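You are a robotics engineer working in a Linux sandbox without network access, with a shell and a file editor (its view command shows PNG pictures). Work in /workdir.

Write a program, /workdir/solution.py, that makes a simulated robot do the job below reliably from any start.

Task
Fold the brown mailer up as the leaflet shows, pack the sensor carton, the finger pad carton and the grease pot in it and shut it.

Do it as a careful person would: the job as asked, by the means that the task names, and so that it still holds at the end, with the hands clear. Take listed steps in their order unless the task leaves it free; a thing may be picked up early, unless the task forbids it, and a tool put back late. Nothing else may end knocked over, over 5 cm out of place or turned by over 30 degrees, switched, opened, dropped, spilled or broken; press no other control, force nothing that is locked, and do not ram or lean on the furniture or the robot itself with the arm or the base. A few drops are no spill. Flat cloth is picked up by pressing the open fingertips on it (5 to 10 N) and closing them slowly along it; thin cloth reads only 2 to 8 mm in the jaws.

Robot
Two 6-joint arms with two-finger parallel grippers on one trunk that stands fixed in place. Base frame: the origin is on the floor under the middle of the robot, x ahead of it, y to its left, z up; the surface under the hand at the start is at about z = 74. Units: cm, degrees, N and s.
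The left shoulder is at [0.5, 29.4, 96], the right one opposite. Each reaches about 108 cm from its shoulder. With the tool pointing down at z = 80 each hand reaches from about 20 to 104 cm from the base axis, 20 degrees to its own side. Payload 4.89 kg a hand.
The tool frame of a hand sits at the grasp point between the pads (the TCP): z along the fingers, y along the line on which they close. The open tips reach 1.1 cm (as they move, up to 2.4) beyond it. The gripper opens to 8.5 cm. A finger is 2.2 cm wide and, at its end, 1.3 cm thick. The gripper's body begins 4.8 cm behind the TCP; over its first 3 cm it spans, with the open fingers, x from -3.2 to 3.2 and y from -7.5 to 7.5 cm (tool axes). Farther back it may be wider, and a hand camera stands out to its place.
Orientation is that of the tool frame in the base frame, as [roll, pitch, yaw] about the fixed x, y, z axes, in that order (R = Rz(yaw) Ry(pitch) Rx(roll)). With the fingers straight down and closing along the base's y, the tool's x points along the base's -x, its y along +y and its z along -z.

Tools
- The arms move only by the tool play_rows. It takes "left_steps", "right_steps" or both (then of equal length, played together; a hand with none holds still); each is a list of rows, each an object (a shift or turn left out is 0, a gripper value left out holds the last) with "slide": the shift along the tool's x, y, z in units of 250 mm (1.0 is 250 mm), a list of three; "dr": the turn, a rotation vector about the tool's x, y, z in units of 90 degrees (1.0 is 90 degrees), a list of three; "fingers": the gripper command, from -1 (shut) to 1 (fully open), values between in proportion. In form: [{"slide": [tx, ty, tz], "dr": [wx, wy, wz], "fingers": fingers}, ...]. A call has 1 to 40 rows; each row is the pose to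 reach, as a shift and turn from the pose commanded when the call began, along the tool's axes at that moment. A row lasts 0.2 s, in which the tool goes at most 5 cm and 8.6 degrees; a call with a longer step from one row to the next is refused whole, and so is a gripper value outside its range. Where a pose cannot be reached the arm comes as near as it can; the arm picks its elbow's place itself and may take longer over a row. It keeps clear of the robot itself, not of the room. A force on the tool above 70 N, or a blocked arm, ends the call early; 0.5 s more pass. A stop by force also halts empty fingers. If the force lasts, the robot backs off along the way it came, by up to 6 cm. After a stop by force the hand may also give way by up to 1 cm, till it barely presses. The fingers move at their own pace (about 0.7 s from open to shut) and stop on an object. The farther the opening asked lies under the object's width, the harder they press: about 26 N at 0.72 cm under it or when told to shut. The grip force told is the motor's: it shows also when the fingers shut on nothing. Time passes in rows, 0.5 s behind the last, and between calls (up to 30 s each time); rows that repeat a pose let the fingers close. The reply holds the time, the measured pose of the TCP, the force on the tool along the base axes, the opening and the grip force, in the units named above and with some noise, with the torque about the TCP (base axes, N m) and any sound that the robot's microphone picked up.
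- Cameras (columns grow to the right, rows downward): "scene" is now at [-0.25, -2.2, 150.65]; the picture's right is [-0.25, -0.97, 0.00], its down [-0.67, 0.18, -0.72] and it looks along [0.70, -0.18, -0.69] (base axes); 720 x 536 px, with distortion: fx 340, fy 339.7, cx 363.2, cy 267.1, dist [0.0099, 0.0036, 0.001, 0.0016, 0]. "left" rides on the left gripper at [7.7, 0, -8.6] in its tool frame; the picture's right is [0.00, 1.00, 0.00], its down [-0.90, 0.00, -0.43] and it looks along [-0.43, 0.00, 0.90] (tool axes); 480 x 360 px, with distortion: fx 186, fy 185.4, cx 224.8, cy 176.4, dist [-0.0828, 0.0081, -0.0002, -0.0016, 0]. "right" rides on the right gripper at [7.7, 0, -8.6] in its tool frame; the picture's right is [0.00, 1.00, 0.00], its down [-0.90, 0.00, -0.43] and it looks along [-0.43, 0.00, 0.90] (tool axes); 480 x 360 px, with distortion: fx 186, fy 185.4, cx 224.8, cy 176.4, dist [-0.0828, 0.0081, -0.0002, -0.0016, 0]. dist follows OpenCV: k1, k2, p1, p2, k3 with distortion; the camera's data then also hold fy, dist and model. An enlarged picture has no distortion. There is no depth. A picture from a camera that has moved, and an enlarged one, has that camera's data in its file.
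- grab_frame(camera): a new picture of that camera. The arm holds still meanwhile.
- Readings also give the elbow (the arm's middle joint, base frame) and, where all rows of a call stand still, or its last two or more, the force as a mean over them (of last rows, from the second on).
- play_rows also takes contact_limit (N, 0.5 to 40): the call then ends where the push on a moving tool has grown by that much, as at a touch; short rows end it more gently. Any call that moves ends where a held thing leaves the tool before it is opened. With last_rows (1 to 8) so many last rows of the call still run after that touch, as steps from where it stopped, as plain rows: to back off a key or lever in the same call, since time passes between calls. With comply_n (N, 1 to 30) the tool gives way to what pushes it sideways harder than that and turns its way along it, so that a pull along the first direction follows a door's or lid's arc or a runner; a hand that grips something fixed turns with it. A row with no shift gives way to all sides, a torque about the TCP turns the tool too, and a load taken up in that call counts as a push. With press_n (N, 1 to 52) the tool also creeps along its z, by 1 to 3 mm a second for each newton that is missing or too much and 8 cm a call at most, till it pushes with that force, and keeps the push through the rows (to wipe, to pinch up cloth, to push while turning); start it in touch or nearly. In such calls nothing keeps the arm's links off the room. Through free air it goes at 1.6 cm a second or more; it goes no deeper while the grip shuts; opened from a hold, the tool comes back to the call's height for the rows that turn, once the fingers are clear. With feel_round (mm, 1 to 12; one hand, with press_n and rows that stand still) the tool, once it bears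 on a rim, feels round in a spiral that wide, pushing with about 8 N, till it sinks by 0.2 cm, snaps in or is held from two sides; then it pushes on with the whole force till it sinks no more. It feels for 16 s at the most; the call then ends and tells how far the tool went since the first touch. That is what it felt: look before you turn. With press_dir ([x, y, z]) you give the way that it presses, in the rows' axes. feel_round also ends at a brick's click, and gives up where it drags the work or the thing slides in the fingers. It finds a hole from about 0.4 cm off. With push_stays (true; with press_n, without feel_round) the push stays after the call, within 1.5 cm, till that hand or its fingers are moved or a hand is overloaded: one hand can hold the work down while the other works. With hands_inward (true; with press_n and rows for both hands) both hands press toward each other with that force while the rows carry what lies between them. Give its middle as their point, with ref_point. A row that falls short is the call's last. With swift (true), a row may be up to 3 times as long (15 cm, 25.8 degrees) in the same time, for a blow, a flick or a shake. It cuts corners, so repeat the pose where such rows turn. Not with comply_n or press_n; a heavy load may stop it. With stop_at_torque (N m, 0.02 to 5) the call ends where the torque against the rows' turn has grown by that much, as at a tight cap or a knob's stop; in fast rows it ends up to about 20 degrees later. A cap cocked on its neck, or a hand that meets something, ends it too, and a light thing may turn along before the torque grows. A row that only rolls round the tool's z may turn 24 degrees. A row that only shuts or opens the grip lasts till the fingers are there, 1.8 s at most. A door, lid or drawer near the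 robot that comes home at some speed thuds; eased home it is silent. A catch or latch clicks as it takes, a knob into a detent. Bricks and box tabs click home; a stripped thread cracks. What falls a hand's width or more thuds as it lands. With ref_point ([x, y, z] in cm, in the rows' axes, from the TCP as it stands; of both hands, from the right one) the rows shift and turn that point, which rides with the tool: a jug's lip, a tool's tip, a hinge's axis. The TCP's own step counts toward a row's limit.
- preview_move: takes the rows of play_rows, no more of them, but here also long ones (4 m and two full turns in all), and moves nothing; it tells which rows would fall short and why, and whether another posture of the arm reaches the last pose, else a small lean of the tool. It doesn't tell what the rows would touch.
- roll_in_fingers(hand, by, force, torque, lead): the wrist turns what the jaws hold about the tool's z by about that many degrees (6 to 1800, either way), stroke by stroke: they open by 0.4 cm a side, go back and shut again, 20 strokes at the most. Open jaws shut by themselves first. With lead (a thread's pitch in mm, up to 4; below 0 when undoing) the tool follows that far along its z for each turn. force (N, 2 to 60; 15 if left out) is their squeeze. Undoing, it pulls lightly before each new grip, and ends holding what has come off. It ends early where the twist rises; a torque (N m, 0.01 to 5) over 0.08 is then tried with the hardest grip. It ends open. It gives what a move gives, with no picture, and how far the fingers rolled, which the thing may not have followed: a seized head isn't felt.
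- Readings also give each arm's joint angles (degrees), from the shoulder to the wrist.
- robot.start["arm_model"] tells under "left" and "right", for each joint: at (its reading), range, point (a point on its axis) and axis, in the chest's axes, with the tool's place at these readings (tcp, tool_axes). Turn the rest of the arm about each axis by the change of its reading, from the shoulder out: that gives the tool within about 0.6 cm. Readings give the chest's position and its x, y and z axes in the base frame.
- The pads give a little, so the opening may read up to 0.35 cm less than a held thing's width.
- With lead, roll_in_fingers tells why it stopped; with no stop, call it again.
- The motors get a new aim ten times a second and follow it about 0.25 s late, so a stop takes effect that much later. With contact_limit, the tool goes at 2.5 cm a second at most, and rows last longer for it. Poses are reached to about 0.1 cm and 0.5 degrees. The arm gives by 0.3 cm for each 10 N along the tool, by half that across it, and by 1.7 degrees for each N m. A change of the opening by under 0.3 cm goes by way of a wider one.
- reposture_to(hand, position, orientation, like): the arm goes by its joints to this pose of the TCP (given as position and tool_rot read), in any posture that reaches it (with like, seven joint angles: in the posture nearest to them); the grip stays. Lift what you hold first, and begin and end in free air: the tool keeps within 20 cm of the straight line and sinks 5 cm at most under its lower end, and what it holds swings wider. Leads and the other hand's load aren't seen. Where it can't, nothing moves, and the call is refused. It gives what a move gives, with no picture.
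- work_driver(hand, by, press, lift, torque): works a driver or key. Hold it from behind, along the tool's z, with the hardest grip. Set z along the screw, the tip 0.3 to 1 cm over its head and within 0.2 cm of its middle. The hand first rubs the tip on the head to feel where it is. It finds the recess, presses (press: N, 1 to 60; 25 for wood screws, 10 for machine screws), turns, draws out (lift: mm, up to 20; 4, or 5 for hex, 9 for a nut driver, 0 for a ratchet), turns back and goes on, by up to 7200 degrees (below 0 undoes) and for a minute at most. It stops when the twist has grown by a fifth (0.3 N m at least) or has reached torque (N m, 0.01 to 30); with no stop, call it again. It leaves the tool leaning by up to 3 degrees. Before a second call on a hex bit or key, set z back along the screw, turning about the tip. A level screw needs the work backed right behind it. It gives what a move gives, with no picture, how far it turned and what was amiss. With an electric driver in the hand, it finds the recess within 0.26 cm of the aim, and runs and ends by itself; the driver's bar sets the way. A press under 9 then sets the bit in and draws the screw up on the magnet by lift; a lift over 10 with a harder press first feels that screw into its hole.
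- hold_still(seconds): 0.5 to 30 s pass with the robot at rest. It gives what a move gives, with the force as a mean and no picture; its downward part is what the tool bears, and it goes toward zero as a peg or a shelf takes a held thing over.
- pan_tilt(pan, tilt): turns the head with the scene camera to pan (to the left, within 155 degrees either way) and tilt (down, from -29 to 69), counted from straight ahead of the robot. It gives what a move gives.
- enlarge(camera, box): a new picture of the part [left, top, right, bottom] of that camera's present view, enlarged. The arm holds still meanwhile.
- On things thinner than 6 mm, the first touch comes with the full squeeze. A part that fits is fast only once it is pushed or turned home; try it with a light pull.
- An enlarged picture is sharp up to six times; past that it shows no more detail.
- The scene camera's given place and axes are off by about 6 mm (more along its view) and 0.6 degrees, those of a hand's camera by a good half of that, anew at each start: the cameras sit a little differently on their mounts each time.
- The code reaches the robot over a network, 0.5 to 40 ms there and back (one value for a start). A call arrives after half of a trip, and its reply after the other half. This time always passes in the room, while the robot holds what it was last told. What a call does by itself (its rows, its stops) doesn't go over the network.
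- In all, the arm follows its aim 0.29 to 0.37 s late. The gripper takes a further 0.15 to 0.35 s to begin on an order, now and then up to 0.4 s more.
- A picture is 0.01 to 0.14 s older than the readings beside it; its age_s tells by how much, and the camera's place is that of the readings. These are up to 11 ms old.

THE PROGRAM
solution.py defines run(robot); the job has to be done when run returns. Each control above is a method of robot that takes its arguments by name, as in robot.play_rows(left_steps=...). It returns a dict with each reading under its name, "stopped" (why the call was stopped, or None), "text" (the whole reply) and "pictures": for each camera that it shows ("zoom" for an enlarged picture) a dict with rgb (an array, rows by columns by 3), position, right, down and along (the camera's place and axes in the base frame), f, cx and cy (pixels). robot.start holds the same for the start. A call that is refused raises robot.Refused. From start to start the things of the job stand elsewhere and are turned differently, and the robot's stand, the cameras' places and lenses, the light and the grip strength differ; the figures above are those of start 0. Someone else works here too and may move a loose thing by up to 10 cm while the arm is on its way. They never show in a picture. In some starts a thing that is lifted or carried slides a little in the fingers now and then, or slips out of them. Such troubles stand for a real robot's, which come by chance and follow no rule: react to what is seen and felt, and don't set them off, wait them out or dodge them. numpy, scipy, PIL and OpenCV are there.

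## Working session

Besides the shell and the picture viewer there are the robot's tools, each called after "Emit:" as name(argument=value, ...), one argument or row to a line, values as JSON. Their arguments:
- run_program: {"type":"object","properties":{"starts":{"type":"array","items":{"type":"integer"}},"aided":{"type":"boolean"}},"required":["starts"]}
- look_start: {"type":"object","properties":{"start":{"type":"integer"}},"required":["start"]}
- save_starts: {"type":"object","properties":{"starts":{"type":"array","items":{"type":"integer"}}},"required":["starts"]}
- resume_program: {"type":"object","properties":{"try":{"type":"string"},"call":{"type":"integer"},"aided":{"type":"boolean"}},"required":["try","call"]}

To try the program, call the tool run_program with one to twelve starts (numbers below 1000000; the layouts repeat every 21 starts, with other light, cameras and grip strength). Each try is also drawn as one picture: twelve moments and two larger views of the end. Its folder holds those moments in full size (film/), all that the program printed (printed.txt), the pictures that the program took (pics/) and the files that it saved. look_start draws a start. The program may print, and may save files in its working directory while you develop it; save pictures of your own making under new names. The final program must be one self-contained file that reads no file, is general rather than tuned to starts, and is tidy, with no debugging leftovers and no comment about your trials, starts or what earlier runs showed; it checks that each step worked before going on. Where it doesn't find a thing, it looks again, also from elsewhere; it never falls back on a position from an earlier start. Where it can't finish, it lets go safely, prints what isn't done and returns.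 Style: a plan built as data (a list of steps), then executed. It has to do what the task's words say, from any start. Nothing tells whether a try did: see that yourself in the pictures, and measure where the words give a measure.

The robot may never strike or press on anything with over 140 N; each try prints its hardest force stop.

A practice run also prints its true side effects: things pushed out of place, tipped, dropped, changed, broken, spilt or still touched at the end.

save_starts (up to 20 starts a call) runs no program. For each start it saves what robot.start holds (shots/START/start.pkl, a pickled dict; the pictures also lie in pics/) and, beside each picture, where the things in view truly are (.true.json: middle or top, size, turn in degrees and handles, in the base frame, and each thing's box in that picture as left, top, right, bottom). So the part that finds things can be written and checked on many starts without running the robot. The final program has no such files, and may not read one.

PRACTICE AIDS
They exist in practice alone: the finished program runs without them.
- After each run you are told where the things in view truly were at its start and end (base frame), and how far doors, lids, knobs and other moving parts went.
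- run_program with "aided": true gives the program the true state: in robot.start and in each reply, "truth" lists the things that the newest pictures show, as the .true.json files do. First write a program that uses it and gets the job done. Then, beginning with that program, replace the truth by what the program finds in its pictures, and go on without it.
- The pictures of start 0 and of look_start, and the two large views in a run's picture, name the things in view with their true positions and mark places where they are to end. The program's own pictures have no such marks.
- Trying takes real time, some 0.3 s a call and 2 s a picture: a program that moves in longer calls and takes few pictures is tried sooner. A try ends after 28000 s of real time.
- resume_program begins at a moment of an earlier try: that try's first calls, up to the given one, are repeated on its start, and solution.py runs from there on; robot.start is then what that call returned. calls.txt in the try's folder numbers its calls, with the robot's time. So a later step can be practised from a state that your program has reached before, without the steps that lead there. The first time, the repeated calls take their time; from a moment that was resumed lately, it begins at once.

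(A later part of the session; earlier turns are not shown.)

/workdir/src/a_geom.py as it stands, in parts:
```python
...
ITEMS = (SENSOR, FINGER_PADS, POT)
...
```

Emit:
run_program(
  starts=[0,1,2,7,8,11,13,15],
  aided=true,
)

```text
start 0: the program ran to its end; ended at 802 s after 369 calls; force stops 0; side effects: none; picture: runs/042_start0/film.png
truly, at the start (base frame, cm): brown mailer middle [76.9, -23.4, 74.1], turned 18.0 degrees; sensor carton middle [96.7, 7.2, 75.1], turned 80.0 degrees; brown mailer inside top [76.8, -23.1, 74.2], turned 18.0 degrees; finger pad carton middle [100.7, -6.7, 75.0], turned -49.0 degrees; grease pot middle [56.5, -39.6, 75.2], turned 38.0 degrees; brown mailer left inner wall middle [60.4, -28.8, 74.1], turned to -0.0 degrees (shut 90.0, open 0.0); brown mailer left front ear middle [68.7, -34.0, 74.1], turned to -0.0 degrees (shut 90.0, open 0.0); brown mailer left wall top middle [63.1, -27.9, 74.1], turned to -0.0 degrees (shut 90.0, open 0.0); brown mailer left outer wall middle [65.8, -27.0, 74.1], turned to -0.0 degrees (shut 90.0, open 0.0); brown mailer left back ear middle [64.1, -19.7, 74.1], turned to 0.0 degrees (shut 90.0, open 0.0); brown mailer front wall middle [79.2, -30.7, 74.1], turned to 0.0 degrees (shut 90.0, open 0.0); brown mailer tuck flap middle [69.9, -2.0, 74.1], turned to -0.0 degrees (shut 90.0, open 0.0); brown mailer back wall middle [74.5, -16.1, 74.1], turned to -0.0 degrees (shut 90.0, open 0.0); brown mailer left lid wing middle [62.5, -11.9, 74.1], turned to 0.0 degrees (shut 90.0, open 0.0); brown mailer lid middle [72.2, -8.9, 74.1], turned to -0.0 degrees (shut 90.0, open 0.0); brown mailer right front ear middle [89.7, -27.2, 74.1], turned to -0.0 degrees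 (shut 90.0, open 0.0)
truly, at the end (base frame, cm): brown mailer middle [58.0, -24.7, 74.1], turned -117.0 degrees; sensor carton middle [57.1, -30.9, 75.3], turned 63.0 degrees; brown mailer inside top [58.4, -24.8, 74.2], turned -117.0 degrees; finger pad carton middle [61.6, -20.5, 75.2], turned -104.0 degrees; grease pot middle [58.4, -24.7, 75.4], turned -15.0 degrees; brown mailer right lid wing middle [59.3, -36.7, 84.3], turned to 0.0 degrees (shut 90.0, open 0.0); brown mailer tuck flap middle [64.7, -28.1, 91.2], turned to 26.5 degrees (shut 90.0, open 0.0); brown mailer right wall top middle [54.0, -32.6, 79.3], turned to 90.1 degrees (shut 90.0, open 0.0); brown mailer right outer wall middle [53.9, -32.8, 76.7], turned to 89.4 degrees (shut 90.0, open 0.0); brown mailer right back ear middle [56.6, -33.9, 76.6], turned to 89.4 degrees (shut 90.0, open 0.0); brown mailer right inner wall middle [54.1, -32.3, 76.8], turned to 89.1 degrees (shut 90.0, open 0.0); brown mailer right front ear middle [51.2, -31.1, 76.7], turned to 89.4 degrees (shut 90.0, open 0.0); brown mailer lid middle [63.9, -27.7, 84.1], turned to -13.4 degrees (shut 90.0, open 0.0); brown mailer back wall middle [62.7, -27.0, 76.7], turned to 88.1 degrees (shut 90.0, open 0.0); brown mailer front wall middle [53.3, -22.2, 76.7], turned to 85.2 degrees (shut 90.0, open 0.0); shallow arm cover middle [73.5, 59.4, 76.3], turned -135.0 degrees
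truly, parts that move: brown mailer left inner wall turns from 90 (shut) to 0 (open) degrees: -0 at the start, -37.5 to 104.5 on the way, 84.9 at the end; brown mailer left front ear turns from 90 (shut) to 0 (open) degrees: -0 at the start, -58.8 to 162.9 on the way, 89.4 at the end; brown mailer left wall top turns from 90 (shut) to 0 (open) degrees: -0 at the start, -0 to 104.5 on the way, 94.3 at the end; brown mailer left outer wall turns from 90 (shut) to 0 (open) degrees: -0 at the start, -0.3 to 89.8 on the way, 89.5 at the end; brown mailer left back ear turns from 90 (shut) to 0 (open) degrees: 0 at the start, -75.5 to 161.1 on the way, 89.4 at the end; brown mailer front wall turns from 90 (shut) to 0 (open) degrees: 0 at the start, 0 to 157.4 on the way, 85.2 at the end; brown mailer tuck flap turns from 90 (shut) to 0 (open) degrees: -0 at the start, -2.2 to 139.1 on the way, 26.5 at the end; brown mailer back wall turns from 90 (shut) to 0 (open) degrees: -0 at the start, -0 to 162.3 on the way, 88.1 at the end
Could not fold the lid's wings and tuck flap: stopped in row 1 (right hand): the held thing left the tool; the commanded pose is now the measured one.
Not done: fold the lid's wings and tuck flap; shut the lid

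start 1: the program ran to its end; ended at 545 s after 227 calls; force stops 1, the hardest at 70 N; side effects: none; picture: runs/042_start1/film.png
truly, at the start (base frame, cm): brown mailer middle [79.1, -15.7, 74.1], turned -148.0 degrees; sensor carton middle [98.4, -2.7, 75.1], turned -44.0 degrees; brown mailer inside top [79.3, -16.1, 74.2], turned -148.0 degrees; finger pad carton middle [104.3, -12.3, 75.0], turned -82.0 degrees; grease pot middle [59.4, -43.9, 75.2], turned -5.0 degrees; brown mailer right lid wing middle [78.6, -34.2, 74.1], turned to 0.0 degrees (shut 90.0, open 0.0); brown mailer right back ear middle [73.7, -28.0, 74.1], turned to 0.0 degrees (shut 90.0, open 0.0); brown mailer front wall middle [75.0, -9.2, 74.1], turned to 0.0 degrees (shut 90.0, open 0.0); brown mailer right inner wall middle [64.4, -24.9, 74.1], turned to -0.0 degrees (shut 90.0, open 0.0); brown mailer right front ear middle [65.7, -15.2, 74.1], turned to -0.0 degrees (shut 90.0, open 0.0); brown mailer right wall top middle [66.7, -23.4, 74.1], turned to -0.0 degrees (shut 90.0, open 0.0); brown mailer left front ear middle [84.5, -3.5, 74.1], turned to -0.0 degrees (shut 90.0, open 0.0); brown mailer right outer wall middle [69.1, -21.9, 74.1], turned to -0.0 degrees (shut 90.0, open 0.0); masking tape middle [81.5, -76.8, 75.2], turned -135.0 degrees
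truly, at the end (base frame, cm): brown mailer middle [65.0, -26.3, 74.1], turned -109.0 degrees; sensor carton middle [98.4, -2.7, 75.1], turned -44.0 degrees; brown mailer inside top [65.4, -26.5, 74.2], turned -109.0 degrees; finger pad carton middle [104.3, -12.3, 75.0], turned -82.0 degrees; grease pot middle [54.9, -55.5, 75.2], turned -5.0 degrees; brown mailer right wall top middle [60.9, -37.9, 78.3], turned to 68.9 degrees (shut 90.0, open 0.0); brown mailer right inner wall middle [61.7, -35.6, 79.6], turned to 36.1 degrees (shut 90.0, open 0.0); brown mailer right lid wing middle [70.0, -38.9, 83.1], turned to 0.0 degrees (shut 90.0, open 0.0); brown mailer right front ear middle [59.2, -33.7, 76.7], turned to 88.9 degrees (shut 90.0, open 0.0); brown mailer right outer wall middle [61.4, -36.5, 76.1], turned to 50.7 degrees (shut 90.0, open 0.0); brown mailer right back ear middle [65.0, -35.8, 76.7], turned to 88.5 degrees (shut 90.0, open 0.0); brown mailer tuck flap middle [77.1, -30.6, 88.9], turned to 21.5 degrees (shut 90.0, open 0.0); shallow arm cover middle [73.5, 52.3, 76.3], turned -135.0 degrees; brown mailer lid middle [73.3, -29.3, 83.0], turned to -37.0 degrees (shut 90.0, open 0.0); brown mailer front wall middle [60.0, -24.6, 76.7], turned to 86.3 degrees (shut 90.0, open 0.0); brown mailer back wall middle [70.0, -28.1, 76.7], turned to 85.7 degrees (shut 90.0, open 0.0)
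truly, parts that move: brown mailer right lid wing turns from 90 (shut) to 0 (open) degrees: 0 at the start, 0 to 0.1 on the way, 0 at the end; brown mailer right back ear turns from 90 (shut) to 0 (open) degrees: 0 at the start, -41.3 to 161.4 on the way, 88.5 at the end; brown mailer front wall turns from 90 (shut) to 0 (open) degrees: 0 at the start, 0 to 156.1 on the way, 86.3 at the end; brown mailer right inner wall turns from 90 (shut) to 0 (open) degrees: -0 at the start, -52.5 to 70.9 on the way, 36.1 at the end; brown mailer right front ear turns from 90 (shut) to 0 (open) degrees: -0 at the start, -54.3 to 163.4 on the way, 88.9 at the end; brown mailer right wall top turns from 90 (shut) to 0 (open) degrees: -0 at the start, -0 to 119.6 on the way, 68.9 at the end; brown mailer left front ear turns from 90 (shut) to 0 (open) degrees: -0 at the start, -54.3 to 164.6 on the way, 87.7 at the end; brown mailer right outer wall turns from 90 (shut) to 0 (open) degrees: -0 at the start, -0.3 to 89.2 on the way, 50.7 at the end
Could not roll the near side wall in: stopped in row 2 (left hand): the force on the tool passed its limit at 70 N (the readings are from after the stop); the commanded pose is now the measured one.
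Not done: roll the near side wall in; pack the sensor carton; pack the finger pad carton; pack the grease pot; fold the lid's wings and tuck flap; shut the lid

start 2: the program ran to its end; ended at 437 s after 178 calls; force stops 0; side effects: none; picture: runs/042_start2/film.png
truly, at the start (base frame, cm): brown mailer middle [55.7, 56.0, 74.1], turned -136.0 degrees; sensor carton middle [47.3, 74.8, 75.1], turned 6.0 degrees; brown mailer inside top [55.9, 55.7, 74.2], turned -136.0 degrees; finger pad carton middle [59.7, 80.1, 75.0], turned 99.0 degrees; grease pot middle [47.0, 13.1, 75.2], turned -55.0 degrees; shallow arm cover middle [0.0, 99.0, 76.3], turned -90.0 degrees
truly, at the end (base frame, cm): brown mailer middle [52.0, 25.8, 74.1], turned -76.0 degrees; sensor carton middle [47.3, 74.8, 75.1], turned 6.0 degrees; brown mailer inside top [52.4, 25.9, 74.2], turned -76.0 degrees; finger pad carton middle [59.7, 80.1, 75.0], turned 99.0 degrees; grease pot middle [75.6, 7.7, 75.2], turned -56.0 degrees; brown mailer left lid wing middle [58.7, 37.9, 83.0], turned to 0.1 degrees (shut 90.0, open 0.0); brown mailer left inner wall middle [48.0, 42.6, 74.2], turned to 0.8 degrees (shut 90.0, open 0.0); brown mailer left wall top middle [48.6, 40.0, 74.1], turned to 1.1 degrees (shut 90.0, open 0.0); brown mailer left back ear middle [53.2, 34.9, 76.9], turned to 97.9 degrees (shut 90.0, open 0.0); brown mailer left front ear middle [47.0, 33.5, 76.8], turned to 95.9 degrees (shut 90.0, open 0.0); brown mailer tuck flap middle [65.3, 29.0, 88.5], turned to 20.3 degrees (shut 90.0, open 0.0); brown mailer left outer wall middle [49.3, 37.2, 74.1], turned to -0.9 degrees (shut 90.0, open 0.0); brown mailer lid middle [61.0, 28.0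, 82.9], turned to -36.7 degrees (shut 90.0, open 0.0); brown mailer back wall middle [57.3, 27.1, 76.7], turned to 82.6 degrees (shut 90.0, open 0.0); brown mailer front wall middle [46.9, 24.6, 76.7], turned to 85.5 degrees (shut 90.0, open 0.0); brown mailer right lid wing middle [63.5, 18.2, 82.9], turned to 0.1 degrees (shut 90.0, open 0.0)
truly, parts that move: brown mailer right outer wall turns from 90 (shut) to 0 (open) degrees: -0 at the start, -0.3 to 0.5 on the way, 0.2 at the end; brown mailer right wall top turns from 90 (shut) to 0 (open) degrees: -0 at the start, -0 to 3.1 on the way, 0.1 at the end; brown mailer right front ear turns from 90 (shut) to 0 (open) degrees: -0 at the start, -62.5 to 162.1 on the way, 94 at the end; brown mailer right inner wall turns from 90 (shut) to 0 (open) degrees: -0 at the start, -0.1 to -0 on the way, -0 at the end; brown mailer right back ear turns from 90 (shut) to 0 (open) degrees: 0 at the start, -76.6 to 154.9 on the way, 89.7 at the end; brown mailer front wall turns from 90 (shut) to 0 (open) degrees: 0 at the start, 0 to 158.4 on the way, 85.5 at the end; brown mailer back wall turns from 90 (shut) to 0 (open) degrees: -0 at the start, -0 to 162.7 on the way, 82.6 at the end; brown mailer right lid wing turns from 90 (shut) to 0 (open) degrees: 0 at the start, 0 to 0.1 on the way, 0.1 at the end
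Could not roll the far side wall in: a flap did not lift.
Not done: roll the far side wall in; roll the near side wall in; pack the sensor carton; pack the finger pad carton; pack the grease pot; fold the lid's wings and tuck flap; shut the lid

start 7: the program ran to its end; ended at 454 s after 185 calls; force stops 0; side effects: none; picture: runs/042_start7/film.png
truly, at the start (base frame, cm): brown mailer middle [67.8, -19.6, 74.1], turned 39.0 degrees; sensor carton middle [88.9, 19.5, 75.1], turned 142.0 degrees; brown mailer inside top [67.6, -19.3, 74.2], turned 39.0 degrees; finger pad carton middle [101.7, 0.3, 75.0], turned -11.0 degrees; grease pot middle [49.0, -34.5, 75.2], turned -168.0 degrees; brown mailer left front ear middle [64.1, -32.4, 74.1], turned to -0.0 degrees (shut 90.0, open 0.0); brown mailer tuck flap middle [53.6, -2.1, 74.1], turned to -0.0 degrees (shut 90.0, open 0.0); brown mailer right lid wing middle [65.9, -1.2, 74.1], turned to 0.0 degrees (shut 90.0, open 0.0); brown mailer front wall middle [72.7, -25.5, 74.1], turned to 0.0 degrees (shut 90.0, open 0.0); brown mailer lid middle [58.2, -7.8, 74.1], turned to -0.0 degrees (shut 90.0, open 0.0); brown mailer left outer wall middle [58.8, -27.0, 74.1], turned to -0.0 degrees (shut 90.0, open 0.0); brown mailer left wall top middle [56.6, -28.8, 74.1], turned to -0.0 degrees (shut 90.0, open 0.0); brown mailer left inner wall middle [54.5, -30.6, 74.1], turned to -0.0 degrees (shut 90.0, open 0.0); brown mailer right back ear middle [71.6, -6.8, 74.1], turned to 0.0 degrees (shut 90.0, open 0.0); brown mailer left lid wing middle [50.2, -14.1, 74.1], turned to 0.0 degrees (shut 90.0, open 0.0); brown mailer back wall middle [63.0, -13.6, 74.1], turned to -0.0 degrees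 (shut 90.0, open 0.0)
truly, at the end (base frame, cm): brown mailer middle [59.1, -23.6, 74.1], turned -104.0 degrees; sensor carton middle [88.9, 19.5, 75.1], turned 142.0 degrees; brown mailer inside top [59.4, -23.7, 74.2], turned -104.0 degrees; finger pad carton middle [101.7, 0.3, 75.0], turned -11.0 degrees; grease pot middle [57.3, -54.0, 75.2], turned -168.0 degrees; brown mailer right lid wing middle [65.4, -35.6, 83.1], turned to 0.1 degrees (shut 90.0, open 0.0); brown mailer right inner wall middle [54.8, -40.3, 74.2], turned to 0.2 degrees (shut 90.0, open 0.0); brown mailer right wall top middle [55.5, -37.6, 74.1], turned to 1.0 degrees (shut 90.0, open 0.0); brown mailer right front ear middle [53.8, -31.1, 76.8], turned to 96.8 degrees (shut 90.0, open 0.0); brown mailer right outer wall middle [56.2, -34.9, 74.1], turned to 0.5 degrees (shut 90.0, open 0.0); brown mailer right back ear middle [60.0, -32.8, 76.7], turned to 92.3 degrees (shut 90.0, open 0.0); brown mailer tuck flap middle [71.9, -26.8, 88.7], turned to 20.9 degrees (shut 90.0, open 0.0); brown mailer lid middle [67.8, -25.8, 82.9], turned to -37.0 degrees (shut 90.0, open 0.0); brown mailer front wall middle [53.8, -22.2, 76.6], turned to 82.4 degrees (shut 90.0, open 0.0); shallow arm cover middle [70.0, 62.9, 76.3], turned -135.0 degrees; brown mailer back wall middle [64.2, -24.9, 76.7], turned to 84.4 degrees (shut 90.0, open 0.0)
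truly, parts that move: brown mailer left front ear turns from 90 (shut) to 0 (open) degrees: -0 at the start, -64.4 to 168.3 on the way, 89.4 at the end; brown mailer tuck flap turns from 90 (shut) to 0 (open) degrees: -0 at the start, -2.3 to 137.1 on the way, 20.9 at the end; brown mailer right lid wing turns from 90 (shut) to 0 (open) degrees: 0 at the start, 0 to 0.1 on the way, 0.1 at the end; brown mailer front wall turns from 90 (shut) to 0 (open) degrees: 0 at the start, 0 to 158.9 on the way, 82.4 at the end; brown mailer lid turns from 90 (shut) to 0 (open) degrees: -0 at the start, -73.1 to 8.7 on the way, -37 at the end; brown mailer left outer wall turns from 90 (shut) to 0 (open) degrees: -0 at the start, -0.2 to 90.5 on the way, 89.5 at the end; brown mailer left wall top turns from 90 (shut) to 0 (open) degrees: -0 at the start, -0 to 94.2 on the way, 76.4 at the end; brown mailer left inner wall turns from 90 (shut) to 0 (open) degrees: -0 at the start, -19.3 to 106.2 on the way, 102.6 at the end
Could not roll the far side wall in: stopped in row 3 (left hand): the held thing left the tool; the commanded pose is now the measured one.
Not done: roll the far side wall in; roll the near side wall in; pack the sensor carton; pack the finger pad carton; pack the grease pot; fold the lid's wings and tuck flap; shut the lid

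start 8: the program ran to its end; ended at 553 s after 228 calls; force stops 1, the hardest at 70 N; side effects: none; picture: runs/042_start8/film.png
truly, at the start (base frame, cm): brown mailer middle [72.0, -1.6, 74.1], turned -114.0 degrees; sensor carton middle [91.4, -0.9, 75.3], turned 163.0 degrees; brown mailer inside top [72.4, -1.7, 74.2], turned -114.0 degrees; finger pad carton middle [97.3, 21.5, 75.0], turned -97.0 degrees; grease pot middle [44.4, -16.5, 75.2], turned -29.0 degrees; brown mailer right inner wall middle [64.9, -17.3, 74.1], turned to -0.0 degrees (shut 90.0, open 0.0); brown mailer right wall top middle [66.0, -14.8, 74.1], turned to -0.0 degrees (shut 90.0, open 0.0); brown mailer right outer wall middle [67.2, -12.2, 74.1], turned to -0.0 degrees (shut 90.0, open 0.0); brown mailer right back ear middle [74.3, -14.7, 74.1], turned to 0.0 degrees (shut 90.0, open 0.0); brown mailer right front ear middle [60.6, -8.5, 74.1], turned to -0.0 degrees (shut 90.0, open 0.0); brown mailer right lid wing middle [81.9, -17.2, 74.1], turned to 0.0 degrees (shut 90.0, open 0.0); brown mailer back wall middle [79.0, -4.8, 74.1], turned to -0.0 degrees (shut 90.0, open 0.0); brown mailer front wall middle [65.0, 1.6, 74.1], turned to -0.0 degrees (shut 90.0, open 0.0); brown mailer left front ear middle [69.7, 11.6, 74.1], turned to -0.0 degrees (shut 90.0, open 0.0); brown mailer lid middle [85.9, -7.9, 74.1], turned to -0.0 degrees (shut 90.0, open 0.0); mailer leaflet middle [99.3, -31.0, 87.3], turned -139.0 degrees
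truly, at the end (base frame, cm): brown mailer middle [62.8, -9.9, 74.1], turned -107.0 degrees; sensor carton middle [70.8, -38.2, 75.1], turned 164.0 degrees; brown mailer inside top [63.2, -10.1, 74.2], turned -107.0 degrees; finger pad carton middle [97.3, 21.5, 75.0], turned -97.0 degrees; grease pot middle [40.3, -23.5, 75.2], turned -27.0 degrees; shallow arm cover middle [66.5, 66.5, 76.3], turned -135.0 degrees; brown mailer right wall top middle [59.2, -21.7, 78.3], turned to 67.1 degrees (shut 90.0, open 0.0); brown mailer right lid wing middle [68.2, -22.2, 83.2], turned to 0.0 degrees (shut 90.0, open 0.0); brown mailer right inner wall middle [59.9, -19.5, 79.7], turned to 33.9 degrees (shut 90.0, open 0.0); masking tape middle [74.5, -62.7, 75.2], turned -135.0 degrees; brown mailer right outer wall middle [59.6, -20.2, 76.1], turned to 50.0 degrees (shut 90.0, open 0.0); brown mailer right front ear middle [57.3, -17.6, 76.7], turned to 88.8 degrees (shut 90.0, open 0.0); brown mailer right back ear middle [63.1, -19.3, 76.7], turned to 88.6 degrees (shut 90.0, open 0.0)
truly, parts that move: brown mailer right inner wall turns from 90 (shut) to 0 (open) degrees: -0 at the start, -50.9 to 67.9 on the way, 33.9 at the end; brown mailer right wall top turns from 90 (shut) to 0 (open) degrees: -0 at the start, -0 to 117 on the way, 67.1 at the end; brown mailer right outer wall turns from 90 (shut) to 0 (open) degrees: -0 at the start, -0.3 to 89.5 on the way, 50 at the end; brown mailer right back ear turns from 90 (shut) to 0 (open) degrees: 0 at the start, -41.9 to 160 on the way, 88.6 at the end; brown mailer right front ear turns from 90 (shut) to 0 (open) degrees: -0 at the start, -66.5 to 158.4 on the way, 88.8 at the end; brown mailer right lid wing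 turns from 90 (shut) to 0 (open) degrees: 0 at the start, 0 to 0.1 on the way, 0 at the end; brown mailer back wall turns from 90 (shut) to 0 (open) degrees: -0 at the start, -0 to 162 on the way, 85.9 at the end; brown mailer front wall turns from 90 (shut) to 0 (open) degrees: -0 at the start, -0 to 159.5 on the way, 86.8 at the end
Could not roll the near side wall in: stopped in row 2 (left hand): the force on the tool passed its limit at 70 N (the readings are from after the stop); the commanded pose is now the measured one.
Not done: roll the near side wall in; pack the sensor carton; pack the finger pad carton; pack the grease pot; fold the lid's wings and tuck flap; shut the lid

start 11: the program ran to its end; ended at 262 s after 113 calls; force stops 1, the hardest at 70 N; side effects: none; picture: runs/042_start11/film.png
truly, at the start (base frame, cm): brown mailer middle [60.6, 52.3, 74.1], turned 95.0 degrees; sensor carton middle [54.8, 79.3, 75.1], turned 178.0 degrees; brown mailer inside top [60.2, 52.2, 74.2], turned 95.0 degrees; finger pad carton middle [44.0, 76.5, 75.0], turned -173.0 degrees; grease pot middle [56.7, 16.8, 75.2], turned 169.0 degrees; brown mailer right lid wing middle [44.4, 61.2, 74.1], turned to 0.0 degrees (shut 90.0, open 0.0); brown mailer left inner wall middle [62.0, 35.0, 74.1], turned to -0.0 degrees (shut 90.0, open 0.0)
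truly, at the end (base frame, cm): brown mailer middle [46.7, 29.0, 74.1], turned -67.0 degrees; sensor carton middle [54.8, 79.4, 75.1], turned 177.0 degrees; brown mailer inside top [47.0, 29.1, 74.2], turned -67.0 degrees; finger pad carton middle [44.0, 76.5, 75.0], turned -173.0 degrees; grease pot middle [67.7, 11.3, 75.2], turned 171.0 degrees; brown mailer left lid wing middle [50.0, 41.4, 83.5], turned to 0.1 degrees (shut 90.0, open 0.0); brown mailer tuck flap middle [57.0, 33.3, 89.7], turned to 20.2 degrees (shut 90.0, open 0.0); brown mailer lid middle [53.9, 32.0, 83.4], turned to -35.4 degrees (shut 90.0, open 0.0); brown mailer left back ear middle [48.5, 41.2, 76.6], turned to -41.3 degrees (shut 90.0, open 0.0); brown mailer left inner wall middle [39.9, 44.9, 74.2], turned to -0.3 degrees (shut 90.0, open 0.0); brown mailer left wall top middle [41.0, 42.3, 74.1], turned to 1.1 degrees (shut 90.0, open 0.0); brown mailer left outer wall middle [42.1, 39.7, 74.1], turned to 0.1 degrees (shut 90.0, open 0.0); brown mailer back wall middle [51.3, 30.9, 76.7], turned to 91.0 degrees (shut 90.0, open 0.0); brown mailer left front ear middle [35.4, 36.2, 74.1], turned to 0.1 degrees (shut 90.0, open 0.0); brown mailer right lid wing middle [57.9, 22.7, 83.5], turned to 0.1 degrees (shut 90.0, open 0.0); brown mailer front wall middle [39.6, 26.0, 74.1], turned to 0.1 degrees (shut 90.0, open 0.0)
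truly, parts that move: brown mailer right lid wing turns from 90 (shut) to 0 (open) degrees: 0 at the start, 0 to 0.1 on the way, 0.1 at the end; brown mailer left inner wall turns from 90 (shut) to 0 (open) degrees: -0 at the start, -0.3 to -0 on the way, -0.3 at the end; brown mailer lid turns from 90 (shut) to 0 (open) degrees: -0 at the start, -72.7 to 11.5 on the way, -35.4 at the end; brown mailer back wall turns from 90 (shut) to 0 (open) degrees: -0 at the start, -0 to 161.7 on the way, 91 at the end; brown mailer left lid wing turns from 90 (shut) to 0 (open) degrees: 0 at the start, 0 to 0.2 on the way, 0.1 at the end; brown mailer tuck flap turns from 90 (shut) to 0 (open) degrees: -0 at the start, -2.9 to 141 on the way, 20.2 at the end; brown mailer left back ear turns from 90 (shut) to 0 (open) degrees: 0 at the start, -41.3 to 0.1 on the way, -41.3 at the end; brown mailer right back ear turns from 90 (shut) to 0 (open) degrees: 0 at the start, -73.8 to 0.1 on the way, -41.3 at the end
Could not raise the front wall: stopped in row 4 (left hand): the force on the tool passed its limit at 70 N (the readings are from after the stop); the commanded pose is now the measured one.
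Not done: raise the front wall; fold the near ears in; fold the far ears in; roll the far side wall in; roll the near side wall in; pack the sensor carton; pack the finger pad carton; pack the grease pot; fold the lid's wings and tuck flap; shut the lid

start 13: the program ran to its end; ended at 871 s after 377 calls; force stops 0; side effects: none; picture: runs/042_start13/film.png
truly, at the start (base frame, cm): brown mailer middle [77.7, -16.5, 74.1], turned 70.0 degrees; sensor carton middle [84.3, 7.9, 75.1], turned -88.0 degrees; brown mailer inside top [77.4, -16.4, 74.2], turned 70.0 degrees; finger pad carton middle [96.0, 10.7, 75.0], turned 144.0 degrees; grease pot middle [51.8, -25.1, 75.2], turned -15.0 degrees; brown mailer right lid wing middle [66.7, -1.7, 74.1], turned to 0.0 degrees (shut 90.0, open 0.0); brown mailer left lid wing middle [59.8, -20.8, 74.1], turned to 0.0 degrees (shut 90.0, open 0.0); brown mailer left back ear middle [66.9, -24.3, 74.1], turned to 0.0 degrees (shut 90.0, open 0.0); brown mailer left inner wall middle [71.9, -32.8, 74.1], turned to -0.0 degrees (shut 90.0, open 0.0); brown mailer left wall top middle [72.8, -30.2, 74.1], turned to -0.0 degrees (shut 90.0, open 0.0); brown mailer right back ear middle [74.4, -3.5, 74.1], turned to 0.0 degrees (shut 90.0, open 0.0); brown mailer tuck flap middle [56.5, -8.8, 74.1], turned to -0.0 degrees (shut 90.0, open 0.0); brown mailer left outer wall middle [73.8, -27.5, 74.1], turned to -0.0 degrees (shut 90.0, open 0.0); brown mailer lid middle [63.3, -11.3, 74.1], turned to -0.0 degrees (shut 90.0, open 0.0); brown mailer right inner wall middle [83.6, -0.2, 74.1], turned to 0.0 degrees (shut 90.0, open 0.0); brown mailer back wall middle [70.5, -13.9, 74.1], turned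 to -0.0 degrees (shut 90.0, open 0.0)
truly, at the end (base frame, cm): brown mailer middle [50.8, -34.4, 74.1], turned 167.0 degrees; sensor carton middle [44.9, -32.0, 75.3], turned 166.0 degrees; brown mailer inside top [50.7, -34.8, 74.2], turned 167.0 degrees; finger pad carton middle [54.0, -35.0, 75.2], turned -33.0 degrees; grease pot middle [50.6, -32.2, 75.4], turned -128.0 degrees; brown mailer tuck flap middle [50.5, -35.8, 88.4], turned to 101.1 degrees (shut 90.0, open 0.0); brown mailer lid middle [49.8, -38.6, 84.2], turned to 8.0 degrees (shut 90.0, open 0.0); brown mailer left lid wing middle [59.1, -39.1, 84.1], turned to 61.3 degrees (shut 90.0, open 0.0); brown mailer right lid wing middle [42.1, -34.8, 84.1], turned to 85.8 degrees (shut 90.0, open 0.0); brown mailer back wall middle [49.6, -39.4, 76.7], turned to 90.6 degrees (shut 90.0, open 0.0); brown mailer right wall top middle [42.1, -32.4, 79.3], turned to 96.2 degrees (shut 90.0, open 0.0); brown mailer left inner wall middle [60.8, -36.8, 78.9], turned to 58.7 degrees (shut 90.0, open 0.0); brown mailer left back ear middle [58.6, -39.2, 76.5], turned to 92.1 degrees (shut 90.0, open 0.0); brown mailer right inner wall middle [42.4, -32.5, 76.7], turned to 83.0 degrees (shut 90.0, open 0.0); brown mailer right outer wall middle [41.9, -32.3, 76.7], turned to 89.5 degrees (shut 90.0, open 0.0); brown mailer left wall top middle [63.2, -37.3, 77.9], turned to 60.2 degrees (shut 90.0, open 0.0)
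truly, parts that move: brown mailer right lid wing turns from 90 (shut) to 0 (open) degrees: 0 at the start, 0 to 145.1 on the way, 85.8 at the end; brown mailer left lid wing turns from 90 (shut) to 0 (open) degrees: 0 at the start, 0 to 144.9 on the way, 61.3 at the end; brown mailer left back ear turns from 90 (shut) to 0 (open) degrees: 0 at the start, -74.7 to 157.8 on the way, 92.1 at the end; brown mailer left inner wall turns from 90 (shut) to 0 (open) degrees: -0 at the start, -41.2 to 96.3 on the way, 58.7 at the end; brown mailer left wall top turns from 90 (shut) to 0 (open) degrees: -0 at the start, -0 to 98.6 on the way, 60.2 at the end; brown mailer right back ear turns from 90 (shut) to 0 (open) degrees: 0 at the start, -41.9 to 159.8 on the way, 89.4 at the end; brown mailer tuck flap turns from 90 (shut) to 0 (open) degrees: -0 at the start, -4.3 to 172 on the way, 101.1 at the end; brown mailer left outer wall turns from 90 (shut) to 0 (open) degrees: -0 at the start, -0.3 to 90.6 on the way, 42.9 at the end
Could not shut the lid: the mailer does not look as it should.
Not done: shut the lid

start 15: the program ran to its end; ended at 686 s after 295 calls; force stops 0; side effects: none; picture: runs/042_start15/film.png
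truly, at the start (base frame, cm): brown mailer middle [82.4, -3.2, 74.1], turned 74.0 degrees; sensor carton middle [99.5, 22.4, 75.1], turned 119.0 degrees; brown mailer inside top [82.0, -3.1, 74.2], turned 74.0 degrees; finger pad carton middle [106.9, 17.7, 75.0], turned 13.0 degrees; grease pot middle [58.2, -19.6, 75.2], turned -6.0 degrees; brown mailer left inner wall middle [77.6, -19.8, 74.1], turned to -0.0 degrees (shut 90.0, open 0.0); brown mailer left wall top middle [78.4, -17.2, 74.1], turned to -0.0 degrees (shut 90.0, open 0.0); brown mailer left back ear middle [72.1, -11.7, 74.1], turned to 0.0 degrees (shut 90.0, open 0.0); brown mailer left outer wall middle [79.2, -14.4, 74.1], turned to -0.0 degrees (shut 90.0, open 0.0); brown mailer tuck flap middle [60.7, 3.0, 74.1], turned to -0.0 degrees (shut 90.0, open 0.0); brown mailer left lid wing middle [64.7, -8.7, 74.1], turned to 0.0 degrees (shut 90.0, open 0.0); brown mailer right lid wing middle [70.3, 10.8, 74.1], turned to 0.0 degrees (shut 90.0, open 0.0); brown mailer lid middle [67.7, 1.0, 74.1], turned to -0.0 degrees (shut 90.0, open 0.0); brown mailer left front ear middle [86.6, -15.9, 74.1], turned to -0.0 degrees (shut 90.0, open 0.0); brown mailer right back ear middle [78.2, 9.5, 74.1], turned to 0.0 degrees (shut 90.0, open 0.0); brown mailer back wall middle [75.0, -1.1, 74.1], turned to -0.0 degrees (shut 90.0, open 0.0)
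truly, at the end (base frame, cm): brown mailer middle [60.1, -22.0, 74.1], turned -104.0 degrees; sensor carton middle [59.6, -27.0, 75.3], turned 75.0 degrees; brown mailer inside top [60.5, -22.1, 74.2], turned -104.0 degrees; finger pad carton middle [114.1, 16.7, 75.0], turned 20.0 degrees; grease pot middle [68.8, -48.8, 75.2], turned -5.0 degrees; brown mailer right lid wing middle [66.2, -33.9, 83.3], turned to 0.1 degrees (shut 90.0, open 0.0); brown mailer right wall top middle [58.0, -30.6, 79.4], turned to 74.1 degrees (shut 90.0, open 0.0); brown mailer right front ear middle [55.1, -29.9, 76.6], turned to 89.4 degrees (shut 90.0, open 0.0); brown mailer right outer wall middle [58.0, -30.8, 76.7], turned to 89.5 degrees (shut 90.0, open 0.0); brown mailer right inner wall middle [58.1, -30.3, 76.9], turned to 104.1 degrees (shut 90.0, open 0.0); brown mailer right back ear middle [61.0, -31.3, 76.7], turned to 89.4 degrees (shut 90.0, open 0.0); brown mailer tuck flap middle [72.2, -24.9, 89.3], turned to 20.6 degrees (shut 90.0, open 0.0); brown mailer lid middle [68.5, -24.0, 83.2], turned to -34.4 degrees (shut 90.0, open 0.0); brown mailer front wall middle [55.0, -20.8, 76.7], turned to 87.0 degrees (shut 90.0, open 0.0); brown mailer back wall middle [65.3, -23.2, 76.7], turned to 85.9 degrees (shut 90.0, open 0.0)
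truly, parts that move: brown mailer left inner wall turns from 90 (shut) to 0 (open) degrees: -0 at the start, -51.2 to 82.6 on the way, 45.3 at the end; brown mailer left wall top turns from 90 (shut) to 0 (open) degrees: -0 at the start, -0 to 109.6 on the way, 63.1 at the end; brown mailer left back ear turns from 90 (shut) to 0 (open) degrees: 0 at the start, -68 to 158.8 on the way, 91.7 at the end; brown mailer left outer wall turns from 90 (shut) to 0 (open) degrees: -0 at the start, -0.2 to 90.7 on the way, 44.9 at the end; brown mailer tuck flap turns from 90 (shut) to 0 (open) degrees: -0 at the start, -2.1 to 139.3 on the way, 20.6 at the end; brown mailer left lid wing turns from 90 (shut) to 0 (open) degrees: 0 at the start, 0 to 0.2 on the way, 0.1 at the end; brown mailer right lid wing turns from 90 (shut) to 0 (open) degrees: 0 at the start, 0 to 0.1 on the way, 0.1 at the end; brown mailer lid turns from 90 (shut) to 0 (open) degrees: -0 at the start, -70.2 to 9.4 on the way, -34.4 at the end
Could not pack the finger pad carton: the finger pad carton is out of reach.
Not done: pack the finger pad carton; pack the grease pot; fold the lid's wings and tuck flap; shut the lid
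```

```bash
cd /workdir; for d in runs/042_*; do echo $d; grep -E 'TROUBLE|JUMP|EXPECT|SLIP|BLOCKED|UNSAFE|limit|table' $d/log.txt | cut -c1-190; done
```

```text
runs/042_start0
table 74.08
table 74.08
table 74.02
#251 JUMP sensor carton [96.7, 7.2, 75.1] [88.8, 3.4, 75.1] [95.  8. 80.] [ 47. -50. 104.]
#274 JUMP sensor carton [84.6, 4.6, 75.1] [79.7, 0.3, 75.1] [69. -9. 83.] [ 47. -50. 104.]
SLIP sensor carton
#297 JUMP sensor carton [60.1, -28.3, 75.3] [59.4, -30.8, 75.3] [ 61. -26.  77.] [ 47. -50. 104.]
#315 JUMP brown mailer [60.4, -26.0, 74.1] [56.8, -25.4, 74.1] [ 47.  50. 104.] [ 87. -14.  80.]
#315 JUMP sensor carton [59.4, -30.8, 75.3] [55.1, -29.9, 75.3] [ 47.  50. 104.] [ 87. -14.  80.]
#316 JUMP brown mailer [56.8, -25.4, 74.1] [54.8, -24.1, 74.1] [ 47.  50. 104.] [ 87. -14.  77.]
#316 JUMP sensor carton [55.1, -29.9, 75.3] [52.9, -28.6, 75.3] [ 47.  50. 104.] [ 87. -14.  77.]
#326 JUMP sensor carton [52.9, -28.6, 75.3] [57.5, -30.4, 76.7] [ 47.  50. 104.] [ 61. -23.  80.]
#328 JUMP finger pad carton [61.5, -23.4, 77.6] [61.2, -23.0, 75.2] [ 47.  50. 104.] [ 62. -23.  79.]
#335 JUMP finger pad carton [61.2, -23.0, 75.2] [61.6, -20.5, 75.2] [ 47.  50. 104.] [ 61. -26.  77.]
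TROUBLE stopped in row 1 (right hand): the held thing left the tool; the commanded pose is now the measured one ['fold_lid_flaps:1483', 'move:984']
runs/042_start1
table 74.05
table 74.05
#223   stop: row 2 (left hand): the force on the tool passed its limit at 70 
TROUBLE stopped in row 2 (left hand): the force on the tool passed its limit at 70 N (the readings are from after the stop); the commanded pose is now the measured one ['roll_side_wall:1384'
runs/042_start11
#11 JUMP grease pot [56.7, 16.8, 75.2] [61.6, 22.1, 75.2] [57. 17. 80.] [ 47. -50. 104.]
table 74.05
table 74.06
table 74.05
#110   stop: row 4 (left hand): the force on the tool passed its limit at 70 
TROUBLE stopped in row 4 (left hand): the force on the tool passed its limit at 70 N (the readings are from after the stop); the commanded pose is now the measured one ['raise_front_wall:132
runs/042_start13
table 74.01
table 74.07
#249 JUMP sensor carton [61.1, -22.9, 75.3] [60.5, -25.4, 75.3] [ 62. -20.  78.] [ 47. -50. 104.]
#287 JUMP finger pad carton [62.4, -18.1, 75.2] [63.1, -15.1, 75.2] [ 62. -20.  77.] [ 47. -50. 104.]
#355 JUMP sensor carton [60.2, -26.3, 75.3] [55.1, -25.6, 75.3] [60. -9. 81.] [ 57. -21.  87.]
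#355 JUMP finger pad carton [62.9, -15.1, 75.2] [61.1, -15.7, 75.2] [60. -9. 81.] [ 57. -21.  87.]
#355 JUMP grease pot [61.6, -20.4, 75.4] [58.2, -20.4, 75.4] [60. -9. 81.] [ 57. -21.  87.]
#371 JUMP brown mailer [55.0, -19.2, 74.1] [51.0, -34.4, 75.0] [57. -0. 90.] [ 49. -37.  91.]
#371 JUMP sensor carton [51.6, -24.2, 75.3] [45.1, -32.0, 75.9] [57. -0. 90.] [ 49. -37.  91.]
#371 JUMP finger pad carton [58.1, -17.2, 75.2] [54.2, -34.7, 76.2] [57. -0. 90.] [ 49. -37.  91.]
#371 JUMP grease pot [54.9, -19.5, 75.4] [50.8, -32.0, 76.0] [57. -0. 90.] [ 49. -37.  91.]
TROUBLE the mailer does not look as it should ['shut_lid:1524', 'expect:1056', 'find_mailer:1049']
runs/042_start15
table 74.06
table 74.01
#273 JUMP sensor carton [60.2, -24.6, 75.3] [59.6, -27.0, 75.3] [ 61. -22.  77.] [ 47. -50. 104.]
#288 JUMP finger pad carton [106.9, 17.7, 75.0] [114.1, 16.7, 75.0] [103.  17.  79.] [ 47. -50. 104.]
TROUBLE the finger pad carton is out of reach ['pack:1408', 'park:1172']
runs/042_start2
table 74.05
table 74.06
TROUBLE a flap did not lift ['roll_side_wall:1358', 'lift_flap:1270']
runs/042_start7
table 74.06
table 74.02
table 74.08
TROUBLE stopped in row 3 (left hand): the held thing left the tool; the commanded pose is now the measured one ['roll_side_wall:1386', 'move:984']
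runs/042_start8
table 74.04
table 74.05
#224   stop: row 2 (left hand): the force on the tool passed its limit at 70 
TROUBLE stopped in row 2 (left hand): the force on the tool passed its limit at 70 N (the readings are from after the stop); the commanded pose is now the measured one ['roll_side_wall:1384'
```

```bash
cd /workdir
for s in 0 1 7 8 13 15; do echo "--- $s"; awk '/^== 7/{p=1} /^== 9/{p=0} p' runs/042_start$s/log.txt | grep -vE '^==|probe| 50 | 42 |held ' | sed -E 's/^#[0-9]+ [0-9]+s //; s/astride /a/; s/[lr]F\[/[/g; s/([LR])IW/I/g; s/([LR])WT/T/g; s/([LR])OW/O/g' | cut -c1-70| tr '\n' '|' | sed 's/|pinched/\npinched/g'; echo; done
```

```text
--- 0
pinched [15 0 -0] ro0.00 lo0.20 I=46 O=8 T=11|up [1 -4 -6] ro0.00 lo0.20 I=19 O=84 T=1|compressed 4.0 [1 2 42] [-11 -2 10] I=-38 O=40 T=104 e[0.23 0.13 -1.0]|off [0 -0 0] I=-5 T=59|V I=-2 O=85 T=73|a4.3 I=4 T=90|a4.0 [2 2 3] LBE=101 I=47 T=67|a3.3 [0 -0 0] LBE=89 LFE=89 I=55 O=88 T=89|a2.2 I=64 T=97|a1.2 [-2 1 42] [9 -2 0] I=84 T=85|down clicks 0 [6 -3 11] I=97|no click [0 0 0] I=93|   !! heard: click|pressed clicks 1 [1 -1 9] I=87 T=92|found 0.78 left outer wall:89 [1 -0 -1] [-0 0 -1] I=85 T=95 e[0.15 0.0
pinched [-13 -1 0] [3 2 41] ro0.19 lo0.02 I=43 O=9|up [0 0 -10] [2 0 42] ro0.19 lo0.02 I=16 O=86 T=1 e[-0.07 0.05 -0.5]|compressed 4.2 [10 -2 12] [-3 -1 42] I=-40 O=46 T=101|off [-0 1 1] I=-10 T=56|V [-0 -0 43] I=-7 O=91 T=70|a4.3 I=-1 T=90|a4.0 I=16 T=94|a3.3 RBE=91 RFE=91 I=40|a2.2 I=58|a1.2 [-8 -0 0] I=73|down clicks 0 [-1 -4 12] I=104 T=76|no click [-0 0 -1] I=97 T=82|   !! heard: click|pressed clicks 1 [1 -3 10] I=89 T=90|found 0.79 right outer wall:87 [0 -0 -0] [-0 -0 -1] e[0.21 0.11 -0.7]|
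--- 1
pinched [10 1 -0] ro0.00 lo0.32 I=23 O=11 T=32|up [-1 0 -9] ro0.00 lo0.25 I=5 O=88 T=10|compressed 3.8 [0 3 42] [-10 -4 16] O=56 T=46 e[0.00 0.21 -1.0]|off [-0 0 -1] I=16 O=49 T=25|V LFE=100 I=27 O=91 T=42|a4.3 LFE=96 I=35 T=57|a4.0 I=39 T=74|a3.3 I=57 T=80|a2.2 [1 -1 1] LBE=89 LFE=90 I=71 O=89 T=83|a1.2 [3 1 -1] I=87|down clicks 0 [-3 -4 10] I=108 T=73|no click [-0 0 1] I=64 O=44 T=48|pressed clicks 0 [2 -4 15] I=74|found 0.63 left outer wall:95 [0 -0 -0] [-1 1 -0] I=60 e[-0.30 -0.00 -
pinched [-19 1 0] [5 -1 41] ro0.19 lo0.00 I=47 O=8|up [-1 -3 -4] ro0.19 lo0.00 I=20 O=83 T=1 e[-0.30 0.19 0.4]|compressed 4.0 [11 -0 10] [0 1 40] I=-52 O=40 T=120|off [-1 1 0] RFE=95 I=-21 T=68|V I=-18 O=86 T=86|a4.3 I=-2 T=95|a4.0 [-1 -1 2] RFE=102 I=39 O=89 T=76|a3.3 RBE=89 RFE=89 I=45 T=99|a2.2 [-2 -0 -0] I=63|#223   stop: row 2 (left hand): the force on the tool passed its limit|TROUBLE stopped in row 2 (left hand): the force on the tool passed its|failed [3 1 3] [-1 -0 4] O=40 I=71 T=94 e[-0.10 0.39 0.1]|end [-0 1 -0] [-0 0 1] I=36 O=51 T=69 TF=22|
--- 7
pinched [13 1 -0] ro0.00 lo0.22 I=37 O=12 T=16|up [0 0 -11] ro0.00 lo0.22 I=14 O=85 T=3|compressed 3.8 [-12 -6 15] I=-19 O=49 T=78|off [-0 -1 0] I=2 T=43|V I=7 O=90 T=58|a4.3 I=15 T=76|a4.0 LBE=90 I=25 T=86|a3.3 LFE=93 I=46 T=93|a2.2 I=61|a1.2 [6 1 0] LFE=89 I=80 T=88|failed [-5 -3 1] I=106 T=74|end [-0 -1 -0] [0 1 0] FW=82 TF=21 e[0.38 0.30 -0.6]|
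--- 8
pinched [4 0 -0] ro0.00 lo0.20 I=43 O=7|up [-1 -2 -2] ro0.00 lo0.20 I=14 O=88 T=2|compressed 4.2 [3 1 42] [-11 -0 10] I=-54 O=42 T=120|off [-1 1 0] I=-21 O=49 T=67|V I=-18 O=91 T=82|a4.3 LBE=91 I=-5 T=95|a4.0 LFE=100 I=23 T=88|a3.3 LFE=94 I=35 T=101|a2.2 I=52|a1.2 [6 -2 2] LFE=89 I=68 T=97|down clicks 0 [1 3 40] [3 -10 16] I=92 T=80|no click [2 1 42] [-0 -0 -0] I=95|pressed clicks 0 [-0 -0 12]|found 0.79 left outer wall:89 [0 -0 -1] [0 0 0] e[-0.16 0.20 -0.4]
pinched [-16 1 -1] ro0.21 lo0.00 I=92 I=46 O=8|up [0 -2 -9] ro0.21 lo0.00 I=18 O=85 T=1 e[-0.19 0.41 0.4]|compressed 4.0 [11 -3 11] [-1 1 41] I=-51 O=41 T=117|off [1 -0 -0] I=-19 T=66|V O=90 T=81|a4.3 I=90 I=-9 O=87 T=100|a4.0 [-1 -1 2] I=24 T=90|a3.3 RBE=89 RFE=89 I=41 T=100|a2.2 I=59|#224   stop: row 2 (left hand): the force on the tool passed its limit|TROUBLE stopped in row 2 (left hand): the force on the tool passed its|failed [1 -1 3] [0 -1 2] I=68 T=96|end [-1 0 0] I=34 O=50 T=67 e[-1.17 0.11 -1.4]|
--- 13
pinched [10 2 -0] ro0.00 lo0.20 I=41 O=10|up [1 -1 -10] ro0.00 lo0.20 I=16 O=86 T=0|compressed 3.8 [-0 0 40] [-11 -5 14] I=-41 O=50 T=99 e[0.11 0.34 -0.7]|off [-0 -0 0] I=-14 O=47 T=55|V LBE=93 I=-9 O=91 T=73|a4.3 LBE=90 I=7 T=84|a4.0 I=25|a3.3 LFE=92 I=48 T=90|a2.2 I=62 T=92|a1.2 [6 -1 -0] LFE=89 I=77 T=90|down clicks 0 [4 -7 11] I=96 T=78|no click [-1 0 -0] LBE=87 I=55 O=51 T=55|pressed clicks 0 [3 -1 12] LBE=92 I=71 T=47|found 0.61 left outer wall:86 [0 -0 0] [1 -0 0] I=55 T=53 e[-0.06 0.20
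pinched [-18 -1 -0] ro0.18 lo0.03 I=48 O=6 T=10|up [-0 -2 -2] ro0.18 lo0.03 I=21 O=82 T=2|compressed 4.2 [11 -5 8] [1 1 42] I=-34 O=36 T=106|off [0 1 0] I=-1 T=60|V I=3 O=78 T=77|a4.3 I=9 T=92|a4.0 [-2 1 6] BW=87 RBE=107 I=57 O=86 T=58|a3.3 [-1 1 -0] RBE=89 RFE=89 I=76 T=68|a2.2 I=81 O=89 T=83|a1.2 [-13 -2 3] I=95 T=78|down clicks 0 [-15 -4 12] [4 1 40] T=85|no click [1 -0 -0] I=91 T=88|   !! heard: click|pressed clicks 1 [1 -4 13] I=83 T=96|found 0.69 right outer wall:91 [0 -0 0] [-1 0 1] e[-0.19 0.16 0.1]|
--- 15
50
pinched [0 0 43] [9 2 0] ro0.00 lo0.20 O=10 T=18|up [-1 -0 -10] ro0.00 lo0.20 I=13 O=86 T=3|compressed 3.8 [3 2 42] [-13 -3 17] I=-51 O=50 T=110 e[-0.03 0.29 -1.0|off [-0 0 0] I=-20 T=63|V I=-17 O=91 T=78|a4.3 [1 1 43] I=0 T=88|a4.0 LBE=89 I=23|a3.3 LFE=92 I=41 T=95|a2.2 I=56|a1.2 [8 0 1] LFE=89 I=68|down clicks 0 [5 -4 12] I=82 T=86|no click [-0 -0 0] I=46 O=46 T=64|pressed clicks 0 [2 -3 12] I=58 T=61|found 0.63 left outer wall:92 [0 1 0] [1 1 0] I=45 RFE=91 e[-0.18 0.22
pinched [-15 -1 1] ro0.21 lo0.00 I=45 O=8 T=11|up [-0 1 -3] ro0.21 lo0.00 I=18 O=85 T=1|compressed 4.2 [11 -1 10] I=-44 O=39 T=112 e[-0.36 0.35 0.1]|off [-0 -0 0] RFE=98 I=-12 T=63|V I=-9 O=85 T=79|a4.3 I=-2 T=97|a4.0 [-3 1 1] RFE=92 I=35 T=81|a3.3 [-1 -1 1] BW=86 RFE=89 I=53 O=88 T=88|a2.2 I=60 T=100|a1.2 [-15 -2 0] I=66|down clicks 0 [-9 -2 12] [4 2 40] I=104 T=74|no click [0 -0 -1]|pressed clicks 0 [-1 -1 13]|found 0.71 right outer wall:93 [-0 0 0] [0 0 -0] e[-0.33 0.09 -0.2]|
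```

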